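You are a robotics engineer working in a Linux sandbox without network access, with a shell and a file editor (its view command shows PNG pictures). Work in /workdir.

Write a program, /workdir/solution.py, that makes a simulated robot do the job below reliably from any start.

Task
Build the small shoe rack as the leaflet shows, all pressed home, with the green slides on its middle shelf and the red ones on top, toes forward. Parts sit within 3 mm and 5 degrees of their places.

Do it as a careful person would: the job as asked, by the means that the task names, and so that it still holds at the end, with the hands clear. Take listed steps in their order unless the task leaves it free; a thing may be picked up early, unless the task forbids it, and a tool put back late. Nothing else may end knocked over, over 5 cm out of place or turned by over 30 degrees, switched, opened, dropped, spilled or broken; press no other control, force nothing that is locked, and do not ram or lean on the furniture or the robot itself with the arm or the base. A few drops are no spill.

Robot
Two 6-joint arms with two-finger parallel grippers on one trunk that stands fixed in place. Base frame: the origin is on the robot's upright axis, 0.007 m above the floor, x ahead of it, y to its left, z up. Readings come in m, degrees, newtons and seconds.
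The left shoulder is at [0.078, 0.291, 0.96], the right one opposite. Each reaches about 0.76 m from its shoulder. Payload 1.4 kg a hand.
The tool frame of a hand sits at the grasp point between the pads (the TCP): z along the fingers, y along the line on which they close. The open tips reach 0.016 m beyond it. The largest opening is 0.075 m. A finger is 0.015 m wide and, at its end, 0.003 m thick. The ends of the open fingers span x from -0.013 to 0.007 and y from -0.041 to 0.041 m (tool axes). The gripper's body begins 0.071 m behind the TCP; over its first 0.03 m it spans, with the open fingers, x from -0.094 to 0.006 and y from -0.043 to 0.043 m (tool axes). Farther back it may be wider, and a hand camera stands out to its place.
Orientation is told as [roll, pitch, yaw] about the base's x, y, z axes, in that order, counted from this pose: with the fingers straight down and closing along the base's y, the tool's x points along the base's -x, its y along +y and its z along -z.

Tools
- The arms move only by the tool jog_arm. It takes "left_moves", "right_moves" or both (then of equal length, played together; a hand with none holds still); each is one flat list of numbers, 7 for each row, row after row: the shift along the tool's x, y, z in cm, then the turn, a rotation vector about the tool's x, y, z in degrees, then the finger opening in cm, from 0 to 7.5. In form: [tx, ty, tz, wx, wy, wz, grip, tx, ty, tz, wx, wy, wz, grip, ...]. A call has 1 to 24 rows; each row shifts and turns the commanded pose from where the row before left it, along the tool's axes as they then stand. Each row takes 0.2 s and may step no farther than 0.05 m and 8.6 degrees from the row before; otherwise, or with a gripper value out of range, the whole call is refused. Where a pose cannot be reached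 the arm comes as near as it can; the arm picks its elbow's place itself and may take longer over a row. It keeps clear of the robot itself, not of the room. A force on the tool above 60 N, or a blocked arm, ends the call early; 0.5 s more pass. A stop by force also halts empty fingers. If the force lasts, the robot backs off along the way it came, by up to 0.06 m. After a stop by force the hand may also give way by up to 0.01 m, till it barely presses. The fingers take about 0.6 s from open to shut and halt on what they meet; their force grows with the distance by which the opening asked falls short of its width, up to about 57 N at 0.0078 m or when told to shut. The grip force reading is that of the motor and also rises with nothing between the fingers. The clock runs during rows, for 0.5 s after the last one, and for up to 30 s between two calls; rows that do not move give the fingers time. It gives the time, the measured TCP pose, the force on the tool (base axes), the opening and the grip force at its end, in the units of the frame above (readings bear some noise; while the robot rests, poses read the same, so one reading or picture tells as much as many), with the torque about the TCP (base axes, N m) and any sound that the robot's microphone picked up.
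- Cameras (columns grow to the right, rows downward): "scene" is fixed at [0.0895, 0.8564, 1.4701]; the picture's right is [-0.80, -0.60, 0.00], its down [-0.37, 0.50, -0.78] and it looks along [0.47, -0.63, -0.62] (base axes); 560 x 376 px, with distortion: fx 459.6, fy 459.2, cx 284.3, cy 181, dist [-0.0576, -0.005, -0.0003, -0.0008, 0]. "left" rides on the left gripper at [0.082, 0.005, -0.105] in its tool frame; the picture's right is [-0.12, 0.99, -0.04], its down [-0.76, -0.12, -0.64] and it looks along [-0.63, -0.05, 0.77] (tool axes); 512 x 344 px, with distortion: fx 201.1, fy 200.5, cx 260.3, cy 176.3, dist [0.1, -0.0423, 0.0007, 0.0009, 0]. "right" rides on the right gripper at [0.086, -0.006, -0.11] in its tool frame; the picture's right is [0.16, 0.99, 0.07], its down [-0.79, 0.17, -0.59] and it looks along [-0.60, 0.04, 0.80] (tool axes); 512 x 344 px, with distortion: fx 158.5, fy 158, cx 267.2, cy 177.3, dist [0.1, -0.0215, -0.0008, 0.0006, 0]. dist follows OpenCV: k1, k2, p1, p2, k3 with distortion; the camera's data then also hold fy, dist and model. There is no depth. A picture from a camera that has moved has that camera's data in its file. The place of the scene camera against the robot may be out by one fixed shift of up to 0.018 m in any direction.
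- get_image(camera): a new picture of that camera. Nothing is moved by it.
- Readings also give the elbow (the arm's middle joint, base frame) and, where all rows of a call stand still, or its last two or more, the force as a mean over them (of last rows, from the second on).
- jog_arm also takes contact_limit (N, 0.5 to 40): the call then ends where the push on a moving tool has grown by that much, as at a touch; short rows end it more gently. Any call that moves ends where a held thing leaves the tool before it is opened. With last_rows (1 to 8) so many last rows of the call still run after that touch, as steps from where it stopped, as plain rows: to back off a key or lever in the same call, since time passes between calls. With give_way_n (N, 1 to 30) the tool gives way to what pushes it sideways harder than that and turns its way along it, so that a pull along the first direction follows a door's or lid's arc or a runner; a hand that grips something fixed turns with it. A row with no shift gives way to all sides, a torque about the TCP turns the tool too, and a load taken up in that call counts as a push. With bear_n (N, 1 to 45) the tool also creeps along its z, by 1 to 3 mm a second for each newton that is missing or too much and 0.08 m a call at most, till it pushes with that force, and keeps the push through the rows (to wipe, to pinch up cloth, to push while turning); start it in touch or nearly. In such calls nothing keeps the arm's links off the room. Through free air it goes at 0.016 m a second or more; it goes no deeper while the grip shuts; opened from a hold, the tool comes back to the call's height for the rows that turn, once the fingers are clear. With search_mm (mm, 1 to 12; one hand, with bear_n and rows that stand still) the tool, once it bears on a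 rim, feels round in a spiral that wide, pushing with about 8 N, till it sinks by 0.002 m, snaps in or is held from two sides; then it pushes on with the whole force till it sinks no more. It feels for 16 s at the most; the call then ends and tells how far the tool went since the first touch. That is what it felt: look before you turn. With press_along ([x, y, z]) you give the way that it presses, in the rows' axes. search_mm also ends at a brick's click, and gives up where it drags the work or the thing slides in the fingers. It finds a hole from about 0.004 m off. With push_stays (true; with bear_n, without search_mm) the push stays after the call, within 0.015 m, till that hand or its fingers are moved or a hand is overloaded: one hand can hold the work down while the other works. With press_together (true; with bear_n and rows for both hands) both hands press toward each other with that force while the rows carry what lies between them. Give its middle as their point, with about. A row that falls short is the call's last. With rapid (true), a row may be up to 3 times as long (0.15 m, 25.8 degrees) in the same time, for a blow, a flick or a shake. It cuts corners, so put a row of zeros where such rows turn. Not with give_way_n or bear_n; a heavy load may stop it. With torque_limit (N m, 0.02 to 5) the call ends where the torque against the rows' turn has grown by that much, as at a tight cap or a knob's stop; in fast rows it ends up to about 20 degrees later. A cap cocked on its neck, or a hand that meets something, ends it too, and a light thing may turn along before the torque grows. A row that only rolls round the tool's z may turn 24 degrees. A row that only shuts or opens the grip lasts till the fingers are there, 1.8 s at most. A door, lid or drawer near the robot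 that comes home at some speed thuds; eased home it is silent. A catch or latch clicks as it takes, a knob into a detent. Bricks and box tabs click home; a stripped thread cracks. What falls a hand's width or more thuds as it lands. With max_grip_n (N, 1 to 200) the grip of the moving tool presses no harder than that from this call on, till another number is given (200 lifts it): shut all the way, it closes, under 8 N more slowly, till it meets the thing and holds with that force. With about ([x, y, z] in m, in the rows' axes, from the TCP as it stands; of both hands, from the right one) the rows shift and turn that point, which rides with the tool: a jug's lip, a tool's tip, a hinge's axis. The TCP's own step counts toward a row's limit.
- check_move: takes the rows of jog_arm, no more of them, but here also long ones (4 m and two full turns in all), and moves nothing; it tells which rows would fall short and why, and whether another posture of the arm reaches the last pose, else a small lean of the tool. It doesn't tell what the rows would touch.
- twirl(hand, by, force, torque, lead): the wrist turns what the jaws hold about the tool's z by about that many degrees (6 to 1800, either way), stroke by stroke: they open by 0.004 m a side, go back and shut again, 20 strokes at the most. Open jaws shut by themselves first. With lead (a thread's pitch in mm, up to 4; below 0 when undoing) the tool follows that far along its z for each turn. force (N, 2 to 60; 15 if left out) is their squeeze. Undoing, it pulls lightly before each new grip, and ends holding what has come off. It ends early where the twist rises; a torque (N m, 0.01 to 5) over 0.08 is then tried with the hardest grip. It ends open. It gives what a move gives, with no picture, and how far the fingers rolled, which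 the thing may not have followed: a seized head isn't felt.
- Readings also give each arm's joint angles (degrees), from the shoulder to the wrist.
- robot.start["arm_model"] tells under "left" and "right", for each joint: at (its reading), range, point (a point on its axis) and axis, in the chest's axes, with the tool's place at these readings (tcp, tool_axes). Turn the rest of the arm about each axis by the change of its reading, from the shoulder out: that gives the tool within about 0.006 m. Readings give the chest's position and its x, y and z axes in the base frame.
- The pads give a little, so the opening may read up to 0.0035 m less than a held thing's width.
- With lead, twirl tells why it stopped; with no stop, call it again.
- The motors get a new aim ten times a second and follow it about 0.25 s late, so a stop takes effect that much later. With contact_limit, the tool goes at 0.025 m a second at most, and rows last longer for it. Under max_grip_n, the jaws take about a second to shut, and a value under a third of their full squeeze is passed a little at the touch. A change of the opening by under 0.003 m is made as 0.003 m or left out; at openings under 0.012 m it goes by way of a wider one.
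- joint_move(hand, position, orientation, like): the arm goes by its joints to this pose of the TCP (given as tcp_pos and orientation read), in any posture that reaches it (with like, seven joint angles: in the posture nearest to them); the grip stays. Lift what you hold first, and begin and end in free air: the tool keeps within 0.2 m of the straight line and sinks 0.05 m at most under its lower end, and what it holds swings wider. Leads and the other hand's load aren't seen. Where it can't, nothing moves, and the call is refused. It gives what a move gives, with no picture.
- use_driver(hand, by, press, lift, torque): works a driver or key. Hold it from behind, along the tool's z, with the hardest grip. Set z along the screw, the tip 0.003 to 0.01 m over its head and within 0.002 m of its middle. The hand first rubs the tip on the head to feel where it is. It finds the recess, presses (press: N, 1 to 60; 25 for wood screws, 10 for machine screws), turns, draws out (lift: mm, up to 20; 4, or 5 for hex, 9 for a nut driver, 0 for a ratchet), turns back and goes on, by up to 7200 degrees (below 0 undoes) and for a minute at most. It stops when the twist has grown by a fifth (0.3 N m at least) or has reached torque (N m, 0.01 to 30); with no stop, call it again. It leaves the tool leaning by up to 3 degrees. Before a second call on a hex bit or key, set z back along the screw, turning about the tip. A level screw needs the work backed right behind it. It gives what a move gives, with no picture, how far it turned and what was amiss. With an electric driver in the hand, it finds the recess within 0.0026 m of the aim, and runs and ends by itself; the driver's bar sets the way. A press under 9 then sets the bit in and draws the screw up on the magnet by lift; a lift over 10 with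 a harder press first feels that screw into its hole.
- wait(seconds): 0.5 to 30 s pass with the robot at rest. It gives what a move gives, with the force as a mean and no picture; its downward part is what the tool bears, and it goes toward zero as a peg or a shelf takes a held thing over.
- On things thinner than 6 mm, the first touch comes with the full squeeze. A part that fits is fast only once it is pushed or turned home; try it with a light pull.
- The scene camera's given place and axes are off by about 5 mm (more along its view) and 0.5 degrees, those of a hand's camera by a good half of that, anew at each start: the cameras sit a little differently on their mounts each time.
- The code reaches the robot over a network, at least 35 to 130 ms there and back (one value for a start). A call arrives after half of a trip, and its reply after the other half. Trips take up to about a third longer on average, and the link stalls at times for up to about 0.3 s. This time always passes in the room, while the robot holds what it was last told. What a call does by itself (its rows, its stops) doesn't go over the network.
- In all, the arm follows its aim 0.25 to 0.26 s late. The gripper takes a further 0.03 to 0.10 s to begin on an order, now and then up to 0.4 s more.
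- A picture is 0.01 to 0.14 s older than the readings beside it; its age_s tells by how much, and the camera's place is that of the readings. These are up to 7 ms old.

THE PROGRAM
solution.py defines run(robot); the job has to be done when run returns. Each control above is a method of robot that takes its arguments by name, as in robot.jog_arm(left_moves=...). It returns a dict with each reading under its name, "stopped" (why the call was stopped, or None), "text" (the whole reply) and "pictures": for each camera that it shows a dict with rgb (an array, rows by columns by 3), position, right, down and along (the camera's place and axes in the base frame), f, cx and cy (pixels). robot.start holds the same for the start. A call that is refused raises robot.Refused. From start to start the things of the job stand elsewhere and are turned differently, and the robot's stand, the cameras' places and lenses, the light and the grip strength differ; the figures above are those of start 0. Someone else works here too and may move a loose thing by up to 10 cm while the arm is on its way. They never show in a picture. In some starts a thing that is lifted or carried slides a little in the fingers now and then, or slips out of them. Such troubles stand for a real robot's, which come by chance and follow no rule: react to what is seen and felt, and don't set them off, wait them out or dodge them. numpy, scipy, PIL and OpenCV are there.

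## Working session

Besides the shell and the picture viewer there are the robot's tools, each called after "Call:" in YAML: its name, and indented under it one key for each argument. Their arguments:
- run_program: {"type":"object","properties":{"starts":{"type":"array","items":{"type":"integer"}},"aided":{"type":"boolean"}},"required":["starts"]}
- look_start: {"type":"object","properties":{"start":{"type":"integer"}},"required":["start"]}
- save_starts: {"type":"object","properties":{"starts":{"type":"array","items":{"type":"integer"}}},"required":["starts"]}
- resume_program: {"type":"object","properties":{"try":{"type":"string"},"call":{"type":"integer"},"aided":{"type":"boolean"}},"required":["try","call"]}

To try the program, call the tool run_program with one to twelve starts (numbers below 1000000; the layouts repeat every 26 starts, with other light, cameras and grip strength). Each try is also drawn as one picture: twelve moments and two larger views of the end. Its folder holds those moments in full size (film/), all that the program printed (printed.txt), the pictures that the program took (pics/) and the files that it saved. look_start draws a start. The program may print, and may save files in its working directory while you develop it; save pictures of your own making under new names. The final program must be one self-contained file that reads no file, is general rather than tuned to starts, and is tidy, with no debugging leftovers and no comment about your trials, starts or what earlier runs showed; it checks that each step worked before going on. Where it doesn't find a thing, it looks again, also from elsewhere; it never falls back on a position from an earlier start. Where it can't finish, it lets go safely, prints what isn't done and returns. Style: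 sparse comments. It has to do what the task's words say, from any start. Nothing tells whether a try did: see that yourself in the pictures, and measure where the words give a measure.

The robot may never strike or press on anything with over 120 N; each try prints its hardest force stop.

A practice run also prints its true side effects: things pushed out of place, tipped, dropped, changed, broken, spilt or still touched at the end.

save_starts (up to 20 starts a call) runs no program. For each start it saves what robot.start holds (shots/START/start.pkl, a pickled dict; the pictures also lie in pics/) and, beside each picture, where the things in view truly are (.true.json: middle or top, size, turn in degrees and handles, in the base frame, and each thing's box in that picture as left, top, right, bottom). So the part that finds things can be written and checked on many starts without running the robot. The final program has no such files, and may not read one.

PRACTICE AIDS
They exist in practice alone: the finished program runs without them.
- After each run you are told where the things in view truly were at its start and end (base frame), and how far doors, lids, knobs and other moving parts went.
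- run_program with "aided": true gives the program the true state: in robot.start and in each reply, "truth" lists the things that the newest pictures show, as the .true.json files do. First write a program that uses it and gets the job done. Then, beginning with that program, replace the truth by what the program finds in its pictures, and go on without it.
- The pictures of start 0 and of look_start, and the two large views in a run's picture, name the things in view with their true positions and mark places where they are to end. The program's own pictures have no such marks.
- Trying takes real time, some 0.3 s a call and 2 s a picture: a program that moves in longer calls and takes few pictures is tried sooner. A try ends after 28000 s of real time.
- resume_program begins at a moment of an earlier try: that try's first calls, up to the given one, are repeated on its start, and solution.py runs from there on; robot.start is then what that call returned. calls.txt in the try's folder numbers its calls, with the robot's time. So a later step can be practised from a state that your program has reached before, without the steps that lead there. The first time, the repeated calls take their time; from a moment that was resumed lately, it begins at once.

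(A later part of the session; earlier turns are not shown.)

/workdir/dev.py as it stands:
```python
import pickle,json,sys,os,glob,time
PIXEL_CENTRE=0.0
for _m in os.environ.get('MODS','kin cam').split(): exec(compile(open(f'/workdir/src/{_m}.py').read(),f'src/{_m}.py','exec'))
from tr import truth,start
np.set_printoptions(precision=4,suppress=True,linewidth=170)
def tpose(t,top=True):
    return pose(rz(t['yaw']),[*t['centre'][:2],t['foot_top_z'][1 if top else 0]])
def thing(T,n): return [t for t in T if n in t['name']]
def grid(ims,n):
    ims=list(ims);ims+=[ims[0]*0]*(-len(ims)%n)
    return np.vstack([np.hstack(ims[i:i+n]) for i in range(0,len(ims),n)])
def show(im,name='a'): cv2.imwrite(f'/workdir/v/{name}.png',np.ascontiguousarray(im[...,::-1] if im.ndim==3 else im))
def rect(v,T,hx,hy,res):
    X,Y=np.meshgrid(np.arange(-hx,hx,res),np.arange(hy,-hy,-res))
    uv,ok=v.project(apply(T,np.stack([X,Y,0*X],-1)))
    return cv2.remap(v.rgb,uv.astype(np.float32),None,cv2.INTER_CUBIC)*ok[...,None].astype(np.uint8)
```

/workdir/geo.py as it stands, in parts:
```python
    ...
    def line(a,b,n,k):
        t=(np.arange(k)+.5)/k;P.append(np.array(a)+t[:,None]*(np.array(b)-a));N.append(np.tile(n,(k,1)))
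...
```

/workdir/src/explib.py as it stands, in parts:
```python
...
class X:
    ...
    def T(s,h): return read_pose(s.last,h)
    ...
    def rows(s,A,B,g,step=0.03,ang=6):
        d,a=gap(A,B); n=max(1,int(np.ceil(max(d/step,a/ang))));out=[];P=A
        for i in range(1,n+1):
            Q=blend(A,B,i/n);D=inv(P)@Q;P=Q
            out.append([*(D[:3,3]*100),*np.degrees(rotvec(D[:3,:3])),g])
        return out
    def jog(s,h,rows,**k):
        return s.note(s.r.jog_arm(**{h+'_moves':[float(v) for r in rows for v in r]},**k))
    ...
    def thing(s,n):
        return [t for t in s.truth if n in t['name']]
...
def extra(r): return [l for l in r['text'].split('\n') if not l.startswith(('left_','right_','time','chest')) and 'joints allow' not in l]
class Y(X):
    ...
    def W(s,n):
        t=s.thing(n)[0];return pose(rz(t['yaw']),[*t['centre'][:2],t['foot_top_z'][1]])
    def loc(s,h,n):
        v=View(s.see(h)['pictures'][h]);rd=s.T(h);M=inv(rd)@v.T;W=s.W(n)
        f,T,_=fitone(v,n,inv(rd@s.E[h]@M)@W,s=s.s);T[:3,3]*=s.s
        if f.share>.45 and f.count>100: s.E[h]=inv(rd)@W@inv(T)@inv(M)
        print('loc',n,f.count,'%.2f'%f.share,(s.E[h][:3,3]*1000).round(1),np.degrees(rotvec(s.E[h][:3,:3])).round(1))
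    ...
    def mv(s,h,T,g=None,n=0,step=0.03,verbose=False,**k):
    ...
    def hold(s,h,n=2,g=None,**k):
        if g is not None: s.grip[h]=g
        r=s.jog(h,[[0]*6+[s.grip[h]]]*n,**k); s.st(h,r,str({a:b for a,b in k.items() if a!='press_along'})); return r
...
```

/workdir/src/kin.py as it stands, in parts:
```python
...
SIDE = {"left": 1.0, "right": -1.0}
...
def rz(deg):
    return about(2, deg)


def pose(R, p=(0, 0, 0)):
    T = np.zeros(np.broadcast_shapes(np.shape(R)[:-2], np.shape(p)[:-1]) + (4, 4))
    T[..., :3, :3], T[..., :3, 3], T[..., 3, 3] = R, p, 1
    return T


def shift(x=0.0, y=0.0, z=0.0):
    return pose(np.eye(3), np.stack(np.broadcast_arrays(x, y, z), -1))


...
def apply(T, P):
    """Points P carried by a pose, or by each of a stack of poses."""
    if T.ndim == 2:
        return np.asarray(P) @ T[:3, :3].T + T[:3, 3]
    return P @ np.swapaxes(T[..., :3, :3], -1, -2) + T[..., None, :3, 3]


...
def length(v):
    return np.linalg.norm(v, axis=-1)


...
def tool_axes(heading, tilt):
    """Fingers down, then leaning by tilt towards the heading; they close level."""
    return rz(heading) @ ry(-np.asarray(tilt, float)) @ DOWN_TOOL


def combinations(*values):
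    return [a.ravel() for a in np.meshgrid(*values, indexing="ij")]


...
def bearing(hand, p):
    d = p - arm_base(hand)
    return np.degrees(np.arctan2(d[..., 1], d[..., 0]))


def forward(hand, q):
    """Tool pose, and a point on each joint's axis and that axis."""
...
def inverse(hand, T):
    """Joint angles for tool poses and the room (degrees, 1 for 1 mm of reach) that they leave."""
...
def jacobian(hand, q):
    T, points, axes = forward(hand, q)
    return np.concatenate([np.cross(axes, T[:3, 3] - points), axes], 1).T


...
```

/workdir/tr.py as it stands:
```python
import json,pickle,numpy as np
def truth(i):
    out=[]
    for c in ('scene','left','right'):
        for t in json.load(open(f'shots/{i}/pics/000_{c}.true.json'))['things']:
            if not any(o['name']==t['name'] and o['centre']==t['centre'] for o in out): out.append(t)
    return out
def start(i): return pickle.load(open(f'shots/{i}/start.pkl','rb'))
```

View /workdir/v/a.png

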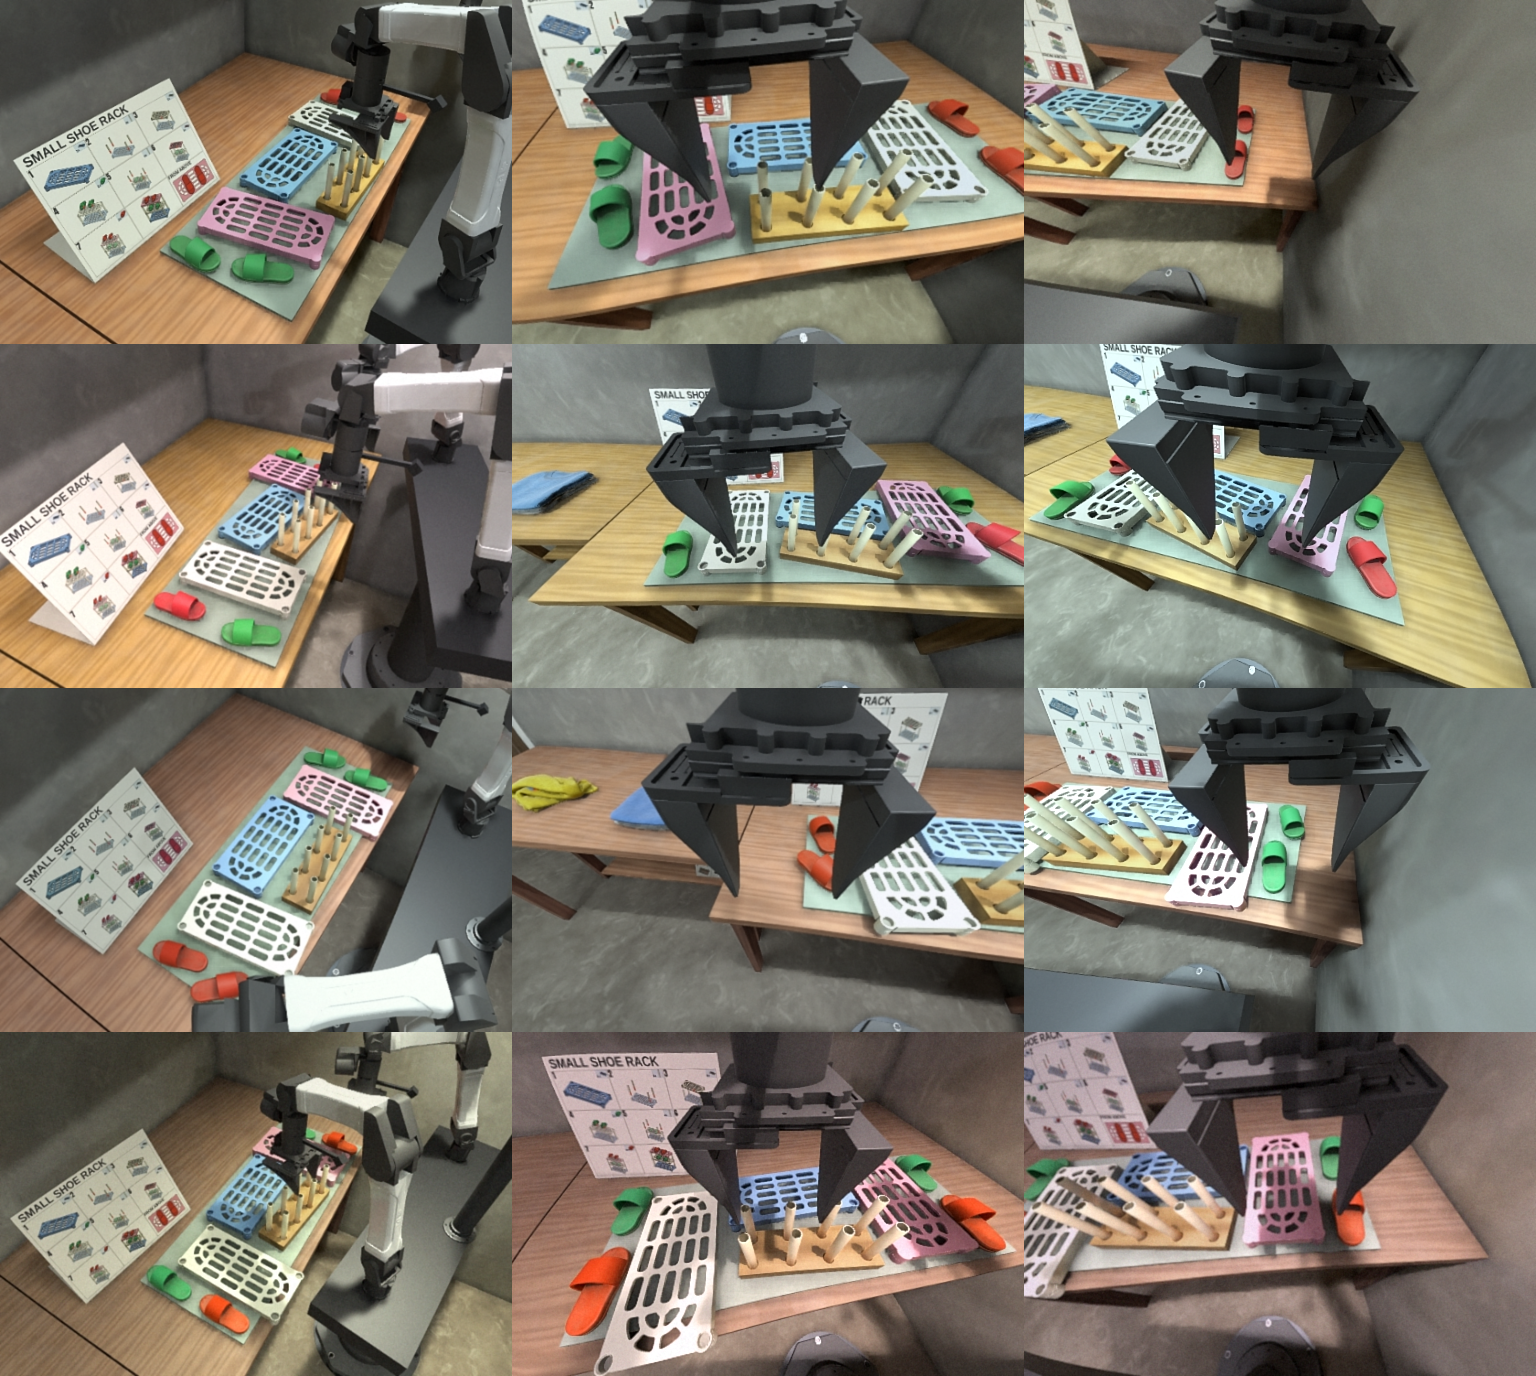

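```bash
cd /workdir && cat >> dev.py <<'EOF'
COL=[(200,0,0),(0,140,0),(0,0,220),(200,120,0),(150,0,150),(0,150,150),(0,0,0)]
def plot(series,w=250,h=230,title='',line=True):
    im=np.full((h,w,3),255,np.uint8);A=np.vstack([np.c_[a,b] for a,b in series]);lo,hi=A.min(0),A.max(0)+1e-9
    f=lambda p:np.int32((p-lo)/(hi-lo)*[w-45,30-h]+[38,h-18])
    o=f(np.zeros(2));cv2.line(im,(int(o[0]),0),(int(o[0]),h),(200,)*3);cv2.line(im,(0,int(o[1])),(w,int(o[1])),(200,)*3)
    for k,(a,b) in enumerate(series):
        p=f(np.c_[a,b])
        if line: cv2.polylines(im,[p],False,COL[k%7],1,cv2.LINE_AA)
        for u in p: cv2.circle(im,tuple(u),2,COL[k%7],-1)
    for t,u in(('%.2g'%lo[0],(30,h-4)),('%.2g'%hi[0],(w-35,h-4)),('%.2g'%lo[1],(0,h-18)),('%.2g'%hi[1],(0,12)),(title,(w//2,12))): cv2.putText(im,t,u,0,.38,(0,0,0))
    return im
EOF
cat > a1.py <<'EOF'
from dev import *
ax=[[[] for j in range(6)] for i in range(3)]
for st in (0,4,10,11,13):
    D=pickle.load(open(f'runs/008_start{st}/d.pkl','rb'))
    H=[d for d in D if d[0] in('hy','go')]
    c=np.array([d[1] for d in H]);m=np.array([d[2] for d in H])
    P=[d for d in D if d[0]=='pr']
    for S,row in ((P,1),(H,2)):
        e=np.array([d[1]-d[2] for d in S]);tau=np.array([-jacobian('left',d[2]).T@d[3] for d in S])
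        for j in range(6): ax[row][j].append((e[:,j],tau[:,j]))
        print(st,'K',np.array([np.polyfit(np.radians(e[:,j]),tau[:,j],1)[0] for j in range(6)]).round(1))
    if st in(0,4,10):
      for j in range(6): ax[0][j].append((c[:,j]-c[0,j],m[:,j]-c[0,j]))
    if st==0:
        for d in P: print(d[3],forward('left',d[2])[0][:3,3],(d[1]-d[2]).round(1))
show(grid([plot(a) for r in ax for a in r],6),'b')
EOF
python a1.py
```

```text
0 K [-36.9 301.  238.6  14.   14.4  24.1]
0 K [44.8 17.  24.1 -0.6  5.3  3.7]
[-2.2   0.4  -0.4  -0.02  0.03 -0.02] [0.5395 0.2155 0.8088] [-0.1  0.2 -0.2 -0.4  0.6  0.1]
[-1.4   0.3   1.   -0.01  0.02  0.03] [0.5379 0.2158 0.7975] [ 0.   0.1  0.1 -1.2  0.2 -0. ]
[-1.5   0.2   1.1  -0.01  0.03  0.  ] [0.5381 0.2164 0.7934] [-0.   0.3  0.2 -1.6  0.1  0. ]
[-1.6   0.5   0.7  -0.02  0.02 -0.02] [0.5395 0.2163 0.7893] [-0.1  0.2  0.4 -1.3  0.2  0. ]
[-0.7   0.8   2.6  -0.02 -0.03 -0.03] [0.5432 0.2158 0.7886] [-0.   0.4  0.4 -0.4 -0.   0. ]
[-0.3   0.9   4.2   0.03  0.   -0.02] [0.5473 0.2161 0.7879] [-0.1  0.6  0.3  0.8 -0.2  0. ]
[-0.8   2.4   6.1  -0.06 -0.01 -0.02] [0.552  0.2152 0.7875] [-0.   0.6  0.4  2.1 -0.3 -0.1]
[ 0.2   0.1   5.7  -0.02  0.   -0.01] [0.555  0.2152 0.7868] [-0.1  0.9  0.3  3.1 -0.5 -0.1]
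[-7.    1.9  24.1   0.4   2.45 -0.01] [0.5557 0.215  0.7853] [-0.   1.4  0.3  2.6 -0.5 -0.1]
[-8.4   2.4  31.    0.59  3.61  0.1 ] [0.5556 0.2155 0.7817] [-0.   1.8  0.6  1.6 -0.7 -0.1]
[ 1.9   0.1  12.1   0.23  1.46  0.1 ] [0.557  0.2151 0.7867] [-0.   0.6  0.6  3.3 -0.7 -0.1]
[ 3.    0.2   1.8  -0.04 -0.07 -0.01] [0.5519 0.2152 0.789 ] [-0.  -0.   0.4  2.8 -0.3 -0.1]
[ 1.5   0.1  -2.    0.03 -0.04  0.  ] [0.5428 0.2164 0.7898] [ 0.  -0.2 -0.1  1.  -0.3 -0.1]
[-0.4   0.4  -1.4   0.   -0.04  0.02] [0.5413 0.2171 0.7984] [-0.1 -0.2 -0.2  0.7 -0.2 -0.1]
4 K [-51.  320.1 275.1  10.  -12.   -0.6]
4 K [24.2 23.  11.9 -2.7  3.4  2.6]
10 K [-72.9 272.9 145.3   7.4   8.8   8.3]
10 K [-28.1  15.4 -22.9   2.3   2.9   2.5]
11 K [ 81.1 248.8 186.4  10.9  14.2   7.2]
11 K [ 14.5  24.6 -45.7   6.5   6.8   2.4]
13 K [-17.7 196.  187.8   9.6   4.6   6.2]
13 K [-9.3 17.9  8.4 -9.5  5.2  3.9]
```

View /workdir/v/b.png

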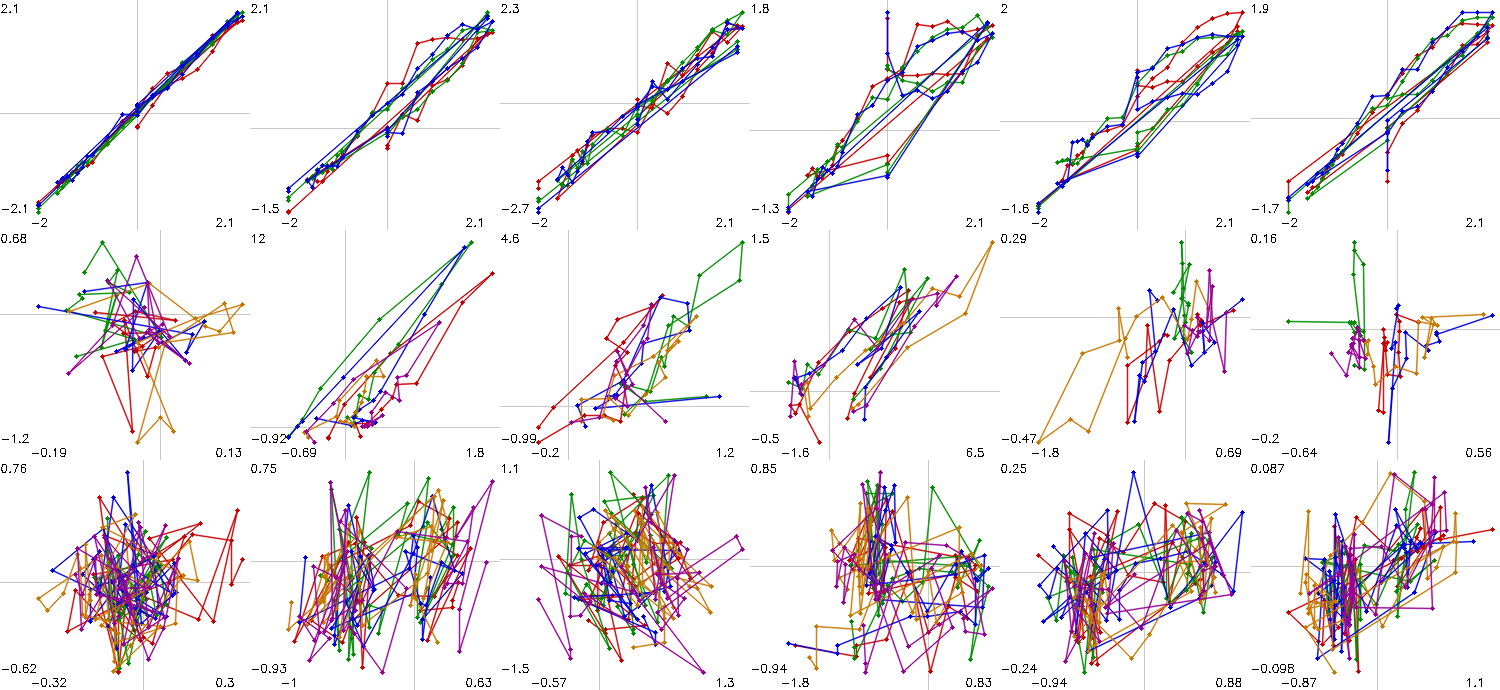

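```bash
cd /workdir && cat > e7.py <<'EOF'
def run(robot):
    x=Y(robot);h='left';D=[]
    K=np.array([280,280,250,13,13,13.])
    def rec(tag):
        r=x.last;D.append((tag,inverse(h,x.cmd[h])[0],inverse(h,x.T(h))[0],np.r_[r[h+'_contact_force'],r[h+'_moment']],r['time']))
    def toq(q,tag,n=2):
        T=forward(h,q)[0];r=x.jog(h,x.rows(x.cmd[h],T,x.grip[h],.008,2)+[[0]*6+[x.grip[h]]]*n);x.cmd[h]=T;rec(tag)
        if r['stopped'] or extra(r): print(r['stopped'],extra(r))
        return r
    x.mv('right',pose(tool_axes(0,15),(.3,-.4,.97)))
    B=x.W('blue');p=apply(B,(-.12*x.s,.067*x.s,0))
    for tl,hd in ((42,0),(42,-70)):
        G=pose(tool_axes(bearing(h,p)+hd,tl),p)@shift(-.005,0,-.016)
        x.mv(h,shift(z=.12)@G,0.);x.loc(h,'blue')
        x.mv(h,shift(z=.01)@G,n=1)
        x.mv(h,shift(z=-.008)@G,step=.005);x.hold(h,2)
        q1=inverse(h,x.T(h))[0];I=np.zeros(6)
        for F in (5,10,15,20,25,30,35,35,20,5,0):
            if F>5: I[3:]+=.7*(q1-inverse(h,x.T(h))[0])[3:]
            else: I*=0
            r=toq(q1+I+np.degrees(jacobian(h,q1).T@[0,0,-F,0,0,0]/K),'pr%d'%hd)
            d=D[-1];print(F,d[3],((x.T(h)[:3,3]-forward(h,q1)[0][:3,3])*1000).round(1),(d[1]-d[2]).round(1),(-jacobian(h,d[2]).T@d[3]).round(2))
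            if r['stopped']: x.cmd[h]=x.T(h);break
        x.mv(h,shift(z=.12)@G)
    pickle.dump(D,open('d.pkl','wb'))
EOF
cat src/kin.py src/cam.py src/fit.py src/geofit.py src/explib.py e7.py > solution.py
cat > reach2.py <<'EOF'
from dev import *
for i in range(26):
    T=truth(i);b=thing(T,'blue')[0];s=b['size'][0]/.3;B=tpose(b)
    if B[0,1]<0: B=B@pose(rz(180))
    o=[]
    for lev in (0,1):
      for cx in (-1,1):
        p=apply(B,(cx*.1376*s,.0625*s,lev*.133*s+.127*s-.016+.008));best=[]
        for h in SIDE:
            hd,tl=combinations(np.arange(-110,111,5.),np.arange(0,91,3.))
            q,room=inverse(h,pose(tool_axes(bearing(h,p)+hd,tl),p));Tt,pt,ax=forward(h,q)
            lev_=np.abs(np.cross(ax,p-pt)[:,3:,2]);c=length(lev_)+9*(room<8);k=c.argmin()
            k0=(c+9*(hd!=0)).argmin()
            best.append((round(c[k]*1000),h[0],int(hd[k]),int(tl[k]),round(c[k0]*1000)))
        o.append(min(best))
    print(i,*o)
EOF
python reach2.py | head -26
```

```text
0 (53, 'l', 25, 24, 58) (101, 'r', 20, 36, 106) (104, 'l', -10, 36, 106) (116, 'r', -60, 90, 149)
1 (104, 'l', 65, 90, 139) (53, 'r', 25, 24, 58) (119, 'l', 60, 90, 178) (106, 'r', 0, 36, 106)
2 (109, 'l', 65, 87, 117) (87, 'r', 25, 33, 94) (109, 'l', 65, 87, 169) (114, 'r', -60, 90, 149)
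3 (31, 'l', -15, 18, 32) (110, 'l', 65, 87, 128) (103, 'l', 15, 36, 106) (110, 'l', -65, 87, 169)
4 (110, 'l', -65, 87, 128) (110, 'r', -65, 87, 128) (110, 'l', -65, 87, 169) (110, 'r', 65, 87, 169)
5 (104, 'l', -10, 36, 106) (26, 'r', 40, 18, 32) (116, 'l', -60, 90, 159) (90, 'r', 20, 33, 94)
6 (2, 'l', 85, 15, 6) (1, 'r', -90, 15, 6) (55, 'l', -20, 24, 58) (40, 'r', -30, 21, 45)
7 (56, 'l', -15, 24, 58) (101, 'r', 20, 36, 106) (108, 'l', -25, 39, 117) (116, 'r', 60, 90, 149)
8 (70, 'l', -5, 27, 70) (1, 'r', -90, 15, 6) (113, 'l', -60, 90, 128) (44, 'r', 10, 21, 45)
9 (49, 'l', 35, 24, 58) (1, 'r', 90, 15, 6) (110, 'l', -60, 90, 117) (57, 'r', -10, 24, 58)
10 (1, 'l', -90, 15, 6) (63, 'r', 30, 27, 70) (55, 'l', 20, 24, 58) (111, 'r', -60, 90, 117)
11 (13, 'l', 50, 15, 20) (7, 'r', 0, 12, 7) (80, 'l', 15, 30, 82) (74, 'r', -30, 30, 82)
12 (26, 'l', 40, 18, 32) (67, 'r', 20, 27, 70) (98, 'l', 25, 36, 106) (112, 'r', -60, 90, 128)
13 (101, 'l', 20, 36, 106) (32, 'r', 5, 18, 32) (115, 'l', 60, 90, 149) (101, 'r', 20, 36, 106)
14 (103, 'l', -65, 90, 139) (53, 'r', -25, 24, 58) (116, 'r', 60, 90, 169) (110, 'r', -60, 90, 128)
15 (42, 'l', 25, 21, 45) (103, 'l', 15, 36, 106) (93, 'l', -10, 33, 94) (109, 'l', -65, 87, 149)
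16 (67, 'l', 20, 27, 70) (7, 'r', 0, 12, 7) (112, 'l', -60, 90, 128) (67, 'r', 20, 27, 70)
17 (1, 'l', 90, 15, 6) (24, 'l', 45, 18, 32) (45, 'l', -5, 21, 45) (90, 'l', 20, 33, 94)
18 (26, 'l', -40, 18, 32) (36, 'r', 40, 21, 45) (98, 'l', -25, 36, 106) (103, 'r', 15, 36, 106)
19 (104, 'r', 10, 36, 106) (1, 'r', 90, 15, 6) (109, 'r', 65, 87, 159) (51, 'r', 30, 24, 58)
20 (103, 'r', 65, 90, 139) (92, 'r', 15, 33, 94) (118, 'r', -60, 90, 178) (114, 'r', -60, 90, 149)
21 (1, 'l', -90, 15, 6) (56, 'l', -15, 24, 58) (20, 'l', 5, 15, 20) (111, 'l', -60, 90, 117)
22 (1, 'l', 90, 15, 6) (44, 'l', 10, 21, 45) (31, 'l', 15, 18, 32) (103, 'l', -15, 36, 106)
23 (76, 'l', 25, 30, 82) (78, 'r', -20, 30, 82) (113, 'l', 60, 90, 139) (113, 'r', -60, 90, 139)
24 (7, 'l', 0, 12, 7) (40, 'r', -30, 21, 45) (78, 'l', 20, 30, 82) (104, 'r', -10, 36, 106)
25 (67, 'l', -20, 27, 70) (53, 'r', -25, 24, 58) (112, 'l', -60, 90, 128) (110, 'r', -60, 90, 117)
```

Call:
run_program:
  starts: [0]
  aided: true

```text
start 0: the program ran to its end; ended at 59 s after 37 calls; force stops 0; side effects: none; picture: runs/009_start0/film.png
truly, at the start (base frame, m): small blue shelf middle [0.548, 0.076, 0.759], turned -88.0 degrees; small green slide middle [0.398, 0.409, 0.769], turned 28.0 degrees; small green slide middle [0.543, 0.46, 0.769], turned -178.0 degrees; small red slide middle [0.446, -0.338, 0.769], turned 9.0 degrees; small red slide middle [0.615, -0.324, 0.769], turned 12.0 degrees; small cream shelf middle [0.532, -0.166, 0.759], turned 0.0 degrees; small pink shelf middle [0.466, 0.303, 0.759], turned -165.0 degrees; short tube middle [0.405, -0.053, 0.811], turned 18.0 degrees; short tube middle [0.359, -0.055, 0.811], turned 171.0 degrees; short tube middle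 [0.402, 0.014, 0.811], turned 82.0 degrees; short tube middle [0.356, 0.012, 0.811], turned -16.0 degrees; short tube middle [0.399, 0.081, 0.811], turned -179.0 degrees; short tube middle [0.353, 0.079, 0.811], turned 3.0 degrees; short tube middle [0.396, 0.148, 0.811], turned -175.0 degrees; short tube middle [0.35, 0.146, 0.811], turned -59.0 degrees; tube block middle [0.378, 0.047, 0.757], turned 93.0 degrees
truly, at the end (base frame, m): small blue shelf middle [0.548, 0.076, 0.759], turned -88.0 degrees; small green slide middle [0.398, 0.409, 0.769], turned 28.0 degrees; small green slide middle [0.543, 0.46, 0.769], turned -178.0 degrees; small red slide middle [0.446, -0.339, 0.769], turned 9.0 degrees; small red slide middle [0.615, -0.324, 0.769], turned 12.0 degrees; small cream shelf middle [0.532, -0.166, 0.759], turned 0.0 degrees; small pink shelf middle [0.465, 0.303, 0.759], turned -165.0 degrees; short tube middle [0.405, -0.053, 0.811], turned 18.0 degrees; short tube middle [0.359, -0.055, 0.811], turned 171.0 degrees; short tube middle [0.402, 0.014, 0.811], turned 82.0 degrees; short tube middle [0.356, 0.012, 0.811], turned -16.0 degrees; short tube middle [0.399, 0.081, 0.811], turned -179.0 degrees; short tube middle [0.353, 0.079, 0.811], turned 3.0 degrees; short tube middle [0.396, 0.148, 0.811], turned -175.0 degrees; short tube middle [0.35, 0.146, 0.811], turned -59.0 degrees; rack board middle [0.494, 0.061, 0.739], turned -84.0 degrees
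4   1.   25.9  -0.09 -0.03 -0.05] [-6.   0.7 -7.9] [0.1 1.7 1.4 8.5 0.4 0.2] [ 0.07 12.92  6.78  2.12 -0.01 -0.03]
5 [-1.8  -0.8   5.3  -0.04 -0.03 -0.03] [-0.2  1.   0.1] [-0.1  0.6  0.4  2.7 -0.1 -0.1] [0.66 2.63 1.29 0.39 0.21 0.04]
0 [-0.2   0.7   2.8   0.   -0.02  0.  ] [0.9 0.2 1.9] [-0.1  0.2  0.1 -0.   0.  -0. ] [-0.37  1.48  0.87  0.32 -0.12 -0.04]
ROOM (array([ -3.0391,  70.5978,  13.7608,  84.1951, -40.7431,  78.0122]), np.float64(-12.28567540377834))
STOP None ["left hand out of reach, approached as far as the arm can: row 12 (row 12: the arm can't take that pose from this posture; short by 0.002 m and 5.0 degrees)"]
loc blue 519 0.98 [ 1.4 -4.7 -1.8] [-0.2 -1.1 -4.9]
settle 8.5/5.1 5.4/4.8
{} t 37.7 p [0.602  0.1995 0.7879] [2.8, -41.5, -81.8] F [-2.4, 1.9, 6.6] w 0.0 43.7  
5 [ 3.9   0.5   6.5  -0.05  0.01  0.  ] [-1.1 -1.1  0. ] [ 0.   4.5 -8.1  9.2  1.4  5.6] [-0.67  4.11  3.02  1.18  0.32 -0.17]
10 [ 4.1   0.3  11.5  -0.05 -0.09  0.04] [-4.5 -1.4 -1.9] [ 0.3  4.9 -7.5 14.2  2.5  5.9] [-0.63  6.87  4.62  1.55  0.68 -0.23]
15 [ 6.5  -1.   13.6  -0.07 -0.18  0.06] [-9.6 -0.7 -4.2] [ 0.2  5.6 -7.8 18.6  3.9  4.5] [-0.19  8.44  5.99  2.24  0.99 -0.37]
20 [ 7.3   0.1  18.3  -0.11 -0.18  0.06] [-19.3  -0.4  -6.2] [ 0.1  6.1 -7.7 21.1  5.9  3.7] [-0.86 10.86  7.39  2.44  1.25 -0.39]
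25 [ 9.9   1.4  21.9  -0.12 -0.27  0.05] [-24.   -1.   -7.2] [ 0.2  6.7 -7.5 23.3  7.6  3. ] [-1.8  13.16  9.13  3.14  1.27 -0.56]
30 [12.7   0.6  23.4  -0.13 -0.31  0.08] [-29.5  -0.4 -12.8] [ 0.2  6.1 -6.1 23.9  9.3  2.3] [-1.69 14.41 10.25  3.7   1.49 -0.65]
35 [ 9.6   2.4  28.6  -0.2  -0.36  0.05] [-31.6  -0.3 -14.1] [ 0.2  6.4 -5.6 24.4 10.9  1.6] [-2.27 16.44 10.65  3.06  1.73 -0.56]
35 [11.5   0.8  29.2  -0.19 -0.28  0.01] [-31.8  -0.2 -14.2] [ 0.2  6.5 -5.7 24.3 11.   1.1] [-1.6  17.03 11.32  3.44  1.99 -0.6 ]
20 [11.6   0.9  20.4  -0.08 -0.27  0.06] [-34.7  -0.9  -6.1] [ 0.2  6.  -7.2 21.1  6.4  3.4] [-1.71 12.48  8.99  3.26  1.22 -0.56]
5 [-8.    0.8  10.1  -0.05  0.1  -0.03] [-27.   -0.5  -1.6] [ 0.1  4.7 -7.9  2.5  1.5  7.1] [ 0.43  3.6   0.27 -1.67  0.86  0.41]
0 [-1.8  -0.1   0.6  -0.04  0.03  0.01] [-4.5  1.   1.7] [ 0.   4.6 -8.9  7.7 -0.9  6.6] [ 0.23 -0.02 -0.37 -0.4   0.15  0.11]
ROOM (array([ -2.9145,  70.8478,  13.7608,  85.4367, -39.8365,  79.3785]), np.float64(-18.22491076842425))
STOP None ["left hand out of reach, approached as far as the arm can: row 5 (row 5: the arm can't take that pose from this posture; short by 0.015 m and 1.0 degrees)"]
```

```bash
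cd /workdir && head -16 runs/009_start0/printed.txt; cut -c1-150 runs/009_start0/calls.txt | sed -n 5,22p
```

```text
loc blue 177 0.94 [ 5.5 -2.4 -2.5] [ 0.6  0.  -4.5]
settle 3.1/1.6 3.8/0.7
{} t 9.1 p [0.605  0.1937 0.787 ] [4.3, -42.5, -16.5] F [-3.8, 0.8, 6.9] w 0.0 44.1  
5 [-4.6   0.8   7.3  -0.02 -0.04  0.  ] [-0.5 -0.1 -0.3] [ 0.   0.5  0.5  2.6 -0.1 -0. ] [ 0.05  3.19  0.93  0.03 -0.02  0.  ]
10 [-2.6   1.6  12.7  -0.03 -0.05  0.01] [-1.7 -0.4 -2.2] [ 0.1  0.9  0.8  5.2 -0.2 -0.1] [-0.61  6.41  3.38  1.09 -0.23 -0.05]
15 [-4.1   0.7  20.5  -0.02 -0.02  0.  ] [-3.8  0.4 -4.7] [ 0.   1.5  0.6  8.2 -0.2 -0.1] [ 0.05 10.31  5.5   1.78 -0.06 -0.02]
20 [-3.1   1.1  22.8  -0.08 -0.12  0.02] [-6.4  1.  -7.7] [-0.   1.9  1.1 10.4 -0.1 -0.1] [-0.3  11.74  6.61  2.3  -0.14 -0.01]
25 [ 0.5  -0.6  23.5  -0.07 -0.14  0.01] [ -8.6   1.7 -13. ] [-0.   2.   1.2 13.  -0.2 -0.1] [ 0.26 12.77  8.14  3.17  0.02  0.  ]
30 [-0.6   0.4  29.9  -0.07 -0.15 -0.03] [ -9.9   1.9 -15.4] [-0.1  2.3  1.6 15.3 -0.1 -0.1] [-0.12 15.91  9.75  3.66 -0.1  -0.07]
35 [-0.2  -0.4  34.8  -0.11 -0.2   0.  ] [-11.2   1.1 -16.9] [ 0.   2.9  1.6 18.1  0.  -0. ] [ 0.24 18.64 11.58  4.43  0.   -0.01]
35 [-5.5   1.3  35.8  -0.08 -0.29  0.  ] [-10.7   2.4 -17.5] [-0.1  2.7  1.7 18.   0.2  0. ] [-0.14 18.21 10.    3.46 -0.16 -0.06]
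20 [-5.4   1.   25.9  -0.09 -0.03 -0.05] [-6.   0.7 -7.9] [0.1 1.7 1.4 8.5 0.4 0.2] [ 0.07 12.92  6.78  2.12 -0.01 -0.03]
5 [-1.8  -0.8   5.3  -0.04 -0.03 -0.03] [-0.2  1.   0.1] [-0.1  0.6  0.4  2.7 -0.1 -0.1] [0.66 2.63 1.29 0.39 0.21 0.04]
0 [-0.2   0.7   2.8   0.   -0.02  0.  ] [0.9 0.2 1.9] [-0.1  0.2  0.1 -0.   0.  -0. ] [-0.37  1.48  0.87  0.32 -0.12 -0.04]
ROOM (array([ -3.0391,  70.5978,  13.7608,  84.1951, -40.7431,  78.0122]), np.float64(-12.28567540377834))
STOP None ["left hand out of reach, approached as far as the arm can: row 12 (row 12: the arm can't take that pose from this posture; short by 0.002 m and 5.0 degrees)"]
5 6.7 s jog_arm
6 8.1 s jog_arm
7 9.1 s jog_arm
8 10.5 s jog_arm
9 12.1 s jog_arm
10 13.7 s jog_arm
11 15.3 s jog_arm
12 16.9 s jog_arm
13 18.5 s jog_arm
14 20.1 s jog_arm
15 21.3 s jog_arm
16 23.9 s jog_arm
17 26.3 s jog_arm
18 27.9 s jog_arm
19 29.7 s jog_arm
20 32.6 s jog_arm
21 32.7 s get_image
22 34.5 s jog_arm
```

```bash
cd /workdir && python -c "
from dev import *
D=[d for d in pickle.load(open('runs/009_start0/d.pkl','rb')) if d[0]=='pr0']
for d in D[:8]: print((d[2]-D[0][2]).round(2),(-jacobian('left',d[2]).T@d[3]).round(1))
L=pickle.load(open('runs/004_start0/log.pkl','rb'));M=pickle.load(open('runs/007_start0/log.pkl','rb'))
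print(len(L),len(M),[l['cam'][0] for l in L])
f=lambda l:cv2.resize(l['pic']['rgb'],(512,344)) if l['cam']=='scene' else l['pic']['rgb'][::-1,::-1]
show(grid([f(l) for l in L[:9]+[M[2],M[-4],M[-1]]],3))
"
```

```text
[0. 0. 0. 0. 0. 0.] [ 0.   3.2  0.9  0.  -0.   0. ]
[-0.04  0.15  0.04  0.12 -0.06 -0.01] [-0.6  6.4  3.4  1.1 -0.2 -0.1]
[ 0.02  0.12  0.64 -0.25 -0.11 -0.03] [ 0.  10.3  5.5  1.8 -0.1 -0. ]
[ 0.06  0.33  0.57  0.42 -0.22 -0.03] [-0.3 11.7  6.6  2.3 -0.1 -0. ]
[ 0.06  0.78  0.85  0.19 -0.12 -0.08] [ 0.3 12.8  8.1  3.2  0.   0. ]
[ 0.1   1.01  0.81  0.41 -0.26 -0.1 ] [-0.1 15.9  9.8  3.7 -0.1 -0.1]
[-0.01  1.    1.25 -0.02 -0.25 -0.11] [ 0.2 18.6 11.6  4.4  0.  -0. ]
[ 0.14  1.12  1.18 -0.06 -0.28 -0.07] [-0.1 18.2 10.   3.5 -0.2 -0.1]
24 26 ['l', 'l', 'l', 'l', 'l', 'l', 'l', 'l', 'l', 'l', 'l', 'l', 'l', 'l', 'l', 'l', 'l', 'l', 'r', 'r', 'r', 'r', 'r', 'r']
```

View /workdir/v/a.png

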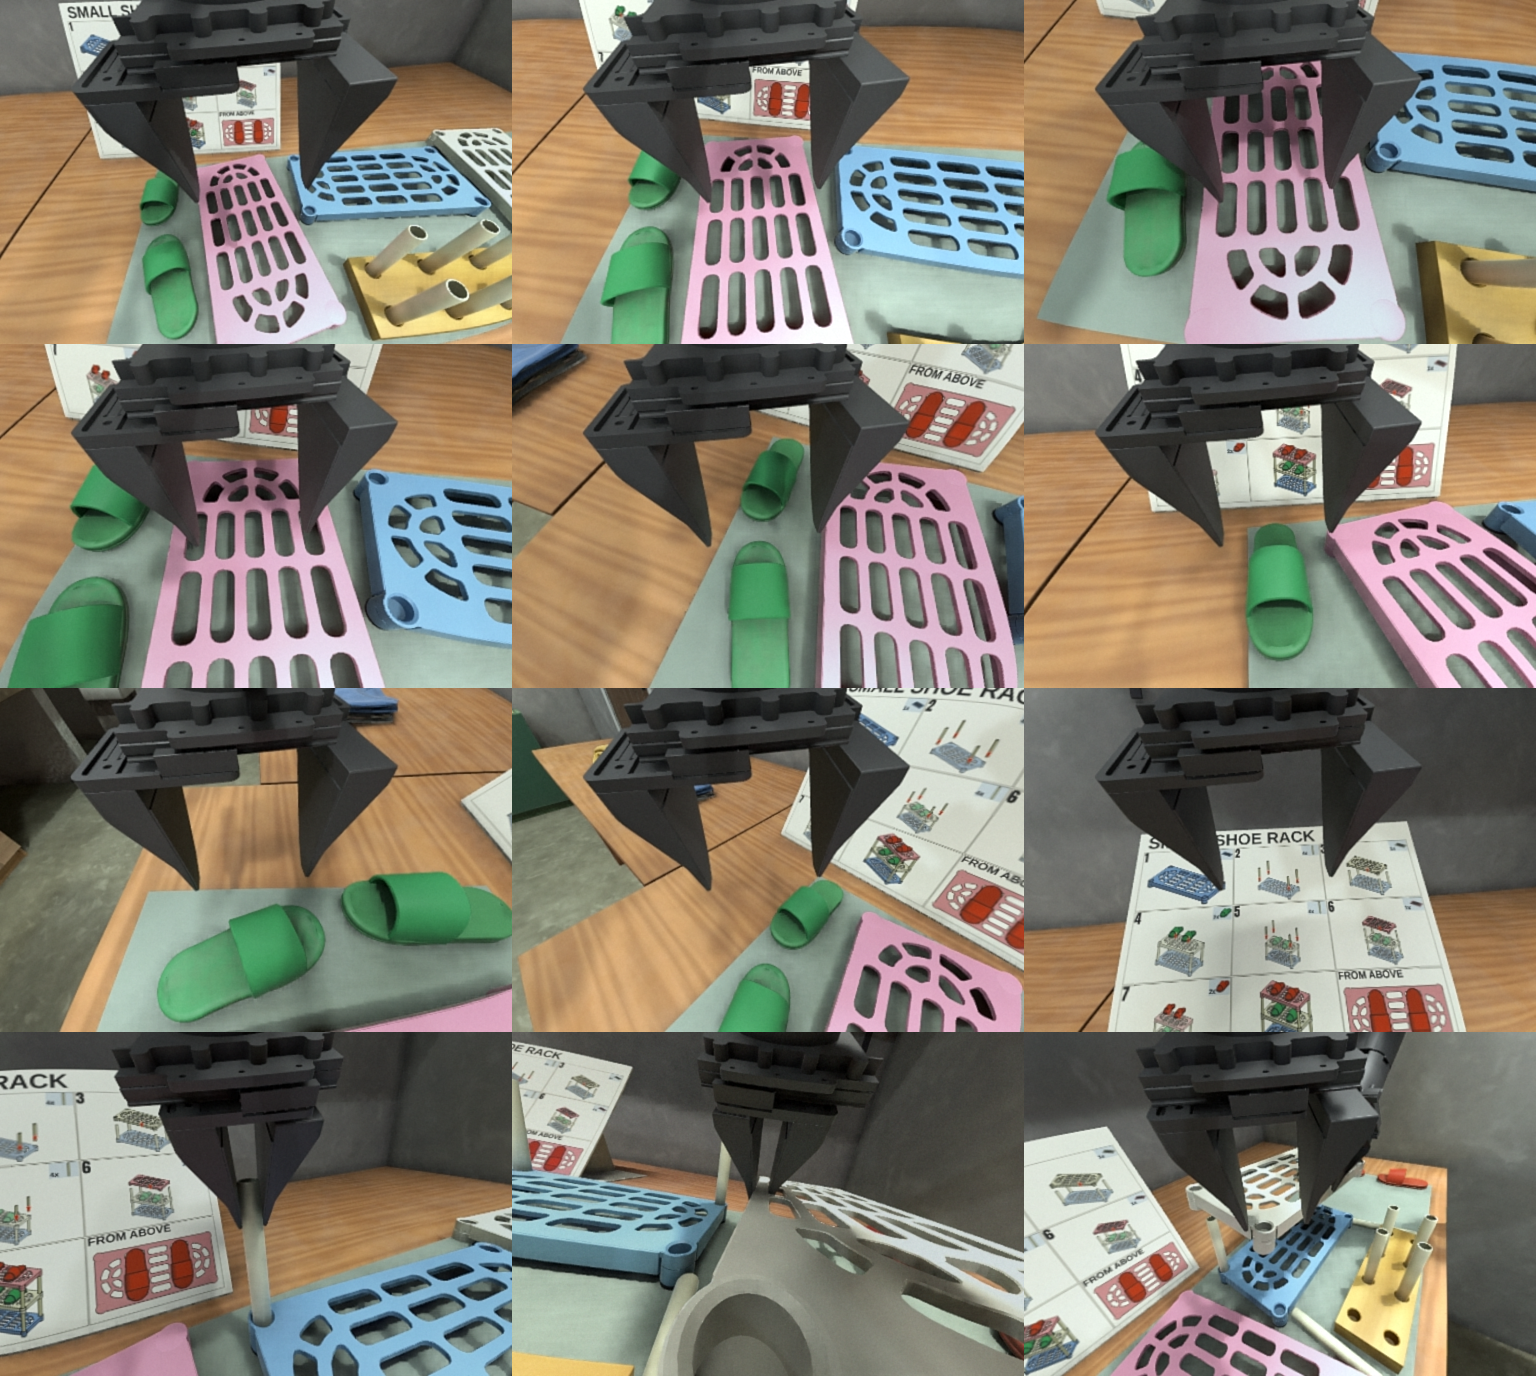

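```bash
cd /workdir && df -h . | tail -1 && python -c "
from dev import *
D=pickle.load(open('runs/008_start4/d.pkl','rb'))
for d in D[1:35]: print('%5.1f'%(d[1]-D[2][1])[0],((forward('left',d[2])[0]-forward('left',d[1])[0])[:3,3]*1000).round(1),(d[2]-d[1]).round(1))
"
```

```text
/dev/vda        252G  1.7G   80G   2% /
 50.3 [-0.2  0.2  0. ] [ 0.  -0.1  0.1 -0.1  0.1 -0.1]
  0.0 [-3.   1.   0.2] [ 0.1 -0.1 -0.2  1.  -0.4  0.4]
  0.0 [-2.1  1.3  0.5] [ 0.1 -0.  -0.3  1.  -0.2  0.4]
  0.0 [-2.1  1.3  0.5] [ 0.1 -0.  -0.3  1.  -0.2  0.4]
  0.3 [-0.8 -0.2  1.6] [ 0.1 -0.1 -0.2  0.5 -0.4  0.1]
  0.6 [-0.3 -0.6  2.4] [ 0.1 -0.3 -0.1  0.1 -0.4 -0.2]
  0.9 [ 1.5 -1.   2.9] [ 0.1 -0.2 -0.1 -0.3 -0.6 -0.2]
  1.2 [ 1.1 -1.3  2.6] [ 0.1 -0.3  0.1 -0.5 -0.5 -0.2]
  1.5 [ 1.5 -1.7  2. ] [-0.  -0.3  0.3 -0.8 -0.3 -0.4]
  1.8 [ 2.3 -1.6  1.7] [ 0.1 -0.1 -0.1 -0.5 -0.6 -0.3]
  2.1 [ 1.8 -2.1  2.5] [-0.  -0.3  0.2 -0.7 -0.5 -0.3]
  1.8 [-1.   0.3 -2. ] [ 0.1  0.1  0.3 -0.  -0.2  0. ]
  1.5 [-1.9  0.3 -4.3] [-0.1  0.3  0.3  0.1  0.1  0.3]
  1.2 [-2.   1.6 -3.7] [-0.   0.2  0.2  0.3  0.3  0.3]
  0.9 [-1.9  3.4 -4.5] [0.1 0.4 0.1 0.5 0.4 0.5]
  0.6 [-1.5  3.3 -3.8] [ 0.1  0.4 -0.   0.6  0.6  0.5]
  0.3 [-1.2  3.1 -3.9] [ 0.   0.4 -0.2  0.7  0.7  0.4]
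  0.0 [-1.1  2.2 -3.5] [-0.   0.3 -0.   0.5  0.7  0.2]
 -0.3 [-0.6  1.9 -3.5] [ 0.   0.6 -0.5  0.8  0.4  0.5]
 -0.6 [-2.1  2.5 -5.5] [-0.1  0.5 -0.   0.7  0.7  0.5]
 -0.9 [-1.   2.9 -4.8] [ 0.1  0.5 -0.1  0.6  0.6  0.3]
 -1.0 [-0.4  2.1 -3. ] [-0.   0.5 -0.5  0.8  0.6  0.3]
 -1.1 [-1.3  2.7 -3.8] [ 0.1  0.4 -0.1  0.7  0.4  0.3]
 -1.2 [-0.1  2.6 -3.3] [ 0.1  0.5 -0.4  0.7  0.4  0.2]
 -1.3 [-1.   2.6 -5.1] [ 0.   0.5 -0.1  0.6  0.5  0.2]
 -1.4 [ 0.3  2.1 -3.3] [-0.   0.7 -0.6  0.8  0.7  0.2]
 -1.5 [ 0.4  2.  -3.2] [-0.   0.6 -0.5  0.7  0.8  0.2]
 -1.6 [-0.1  2.2 -4.8] [-0.1  0.6 -0.3  0.6  0.9  0.2]
  0.0 [ 2.4 -2.9  3.4] [-0.  -0.1 -0.3 -0.5 -0.5 -0.4]
  0.0 [ 2.4 -2.3  2.9] [ 0.  -0.1 -0.1 -0.6 -0.5 -0.2]
  2.0 [ 3.9 -2.7  3.3] [-0.   0.1 -0.7 -0.4 -0.4 -0.5]
  2.0 [ 3.4 -1.9  2.8] [ 0.1  0.1 -0.5 -0.4 -0.4 -0.3]
 -2.0 [-1.1  2.4 -6. ] [ 0.   0.7 -0.4  1.   0.5  0.5]
 -2.0 [-0.9  1.4 -5.5] [-0.1  0.7 -0.4  0.8  0.4  0.3]
```

```bash
cd /workdir && python -c "
from dev import *
M=pickle.load(open('runs/007_start0/log.pkl','rb'));L=pickle.load(open('runs/004_start0/log.pkl','rb'))
def z(l,x,y,k=5): return cv2.resize(l['pic']['rgb'][::-1,::-1][y:y+400//k,x:x+500//k],None,fx=k,fy=k,interpolation=cv2.INTER_CUBIC)
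show(grid([z(M[-1],155,145),z(M[-4],105,185),z(M[2],215,245),z(L[6],335,165,2.5 and 4),z(L[1],225,55),z(L[0],385,215,4)],3))
"
```

```text
(no output)
```

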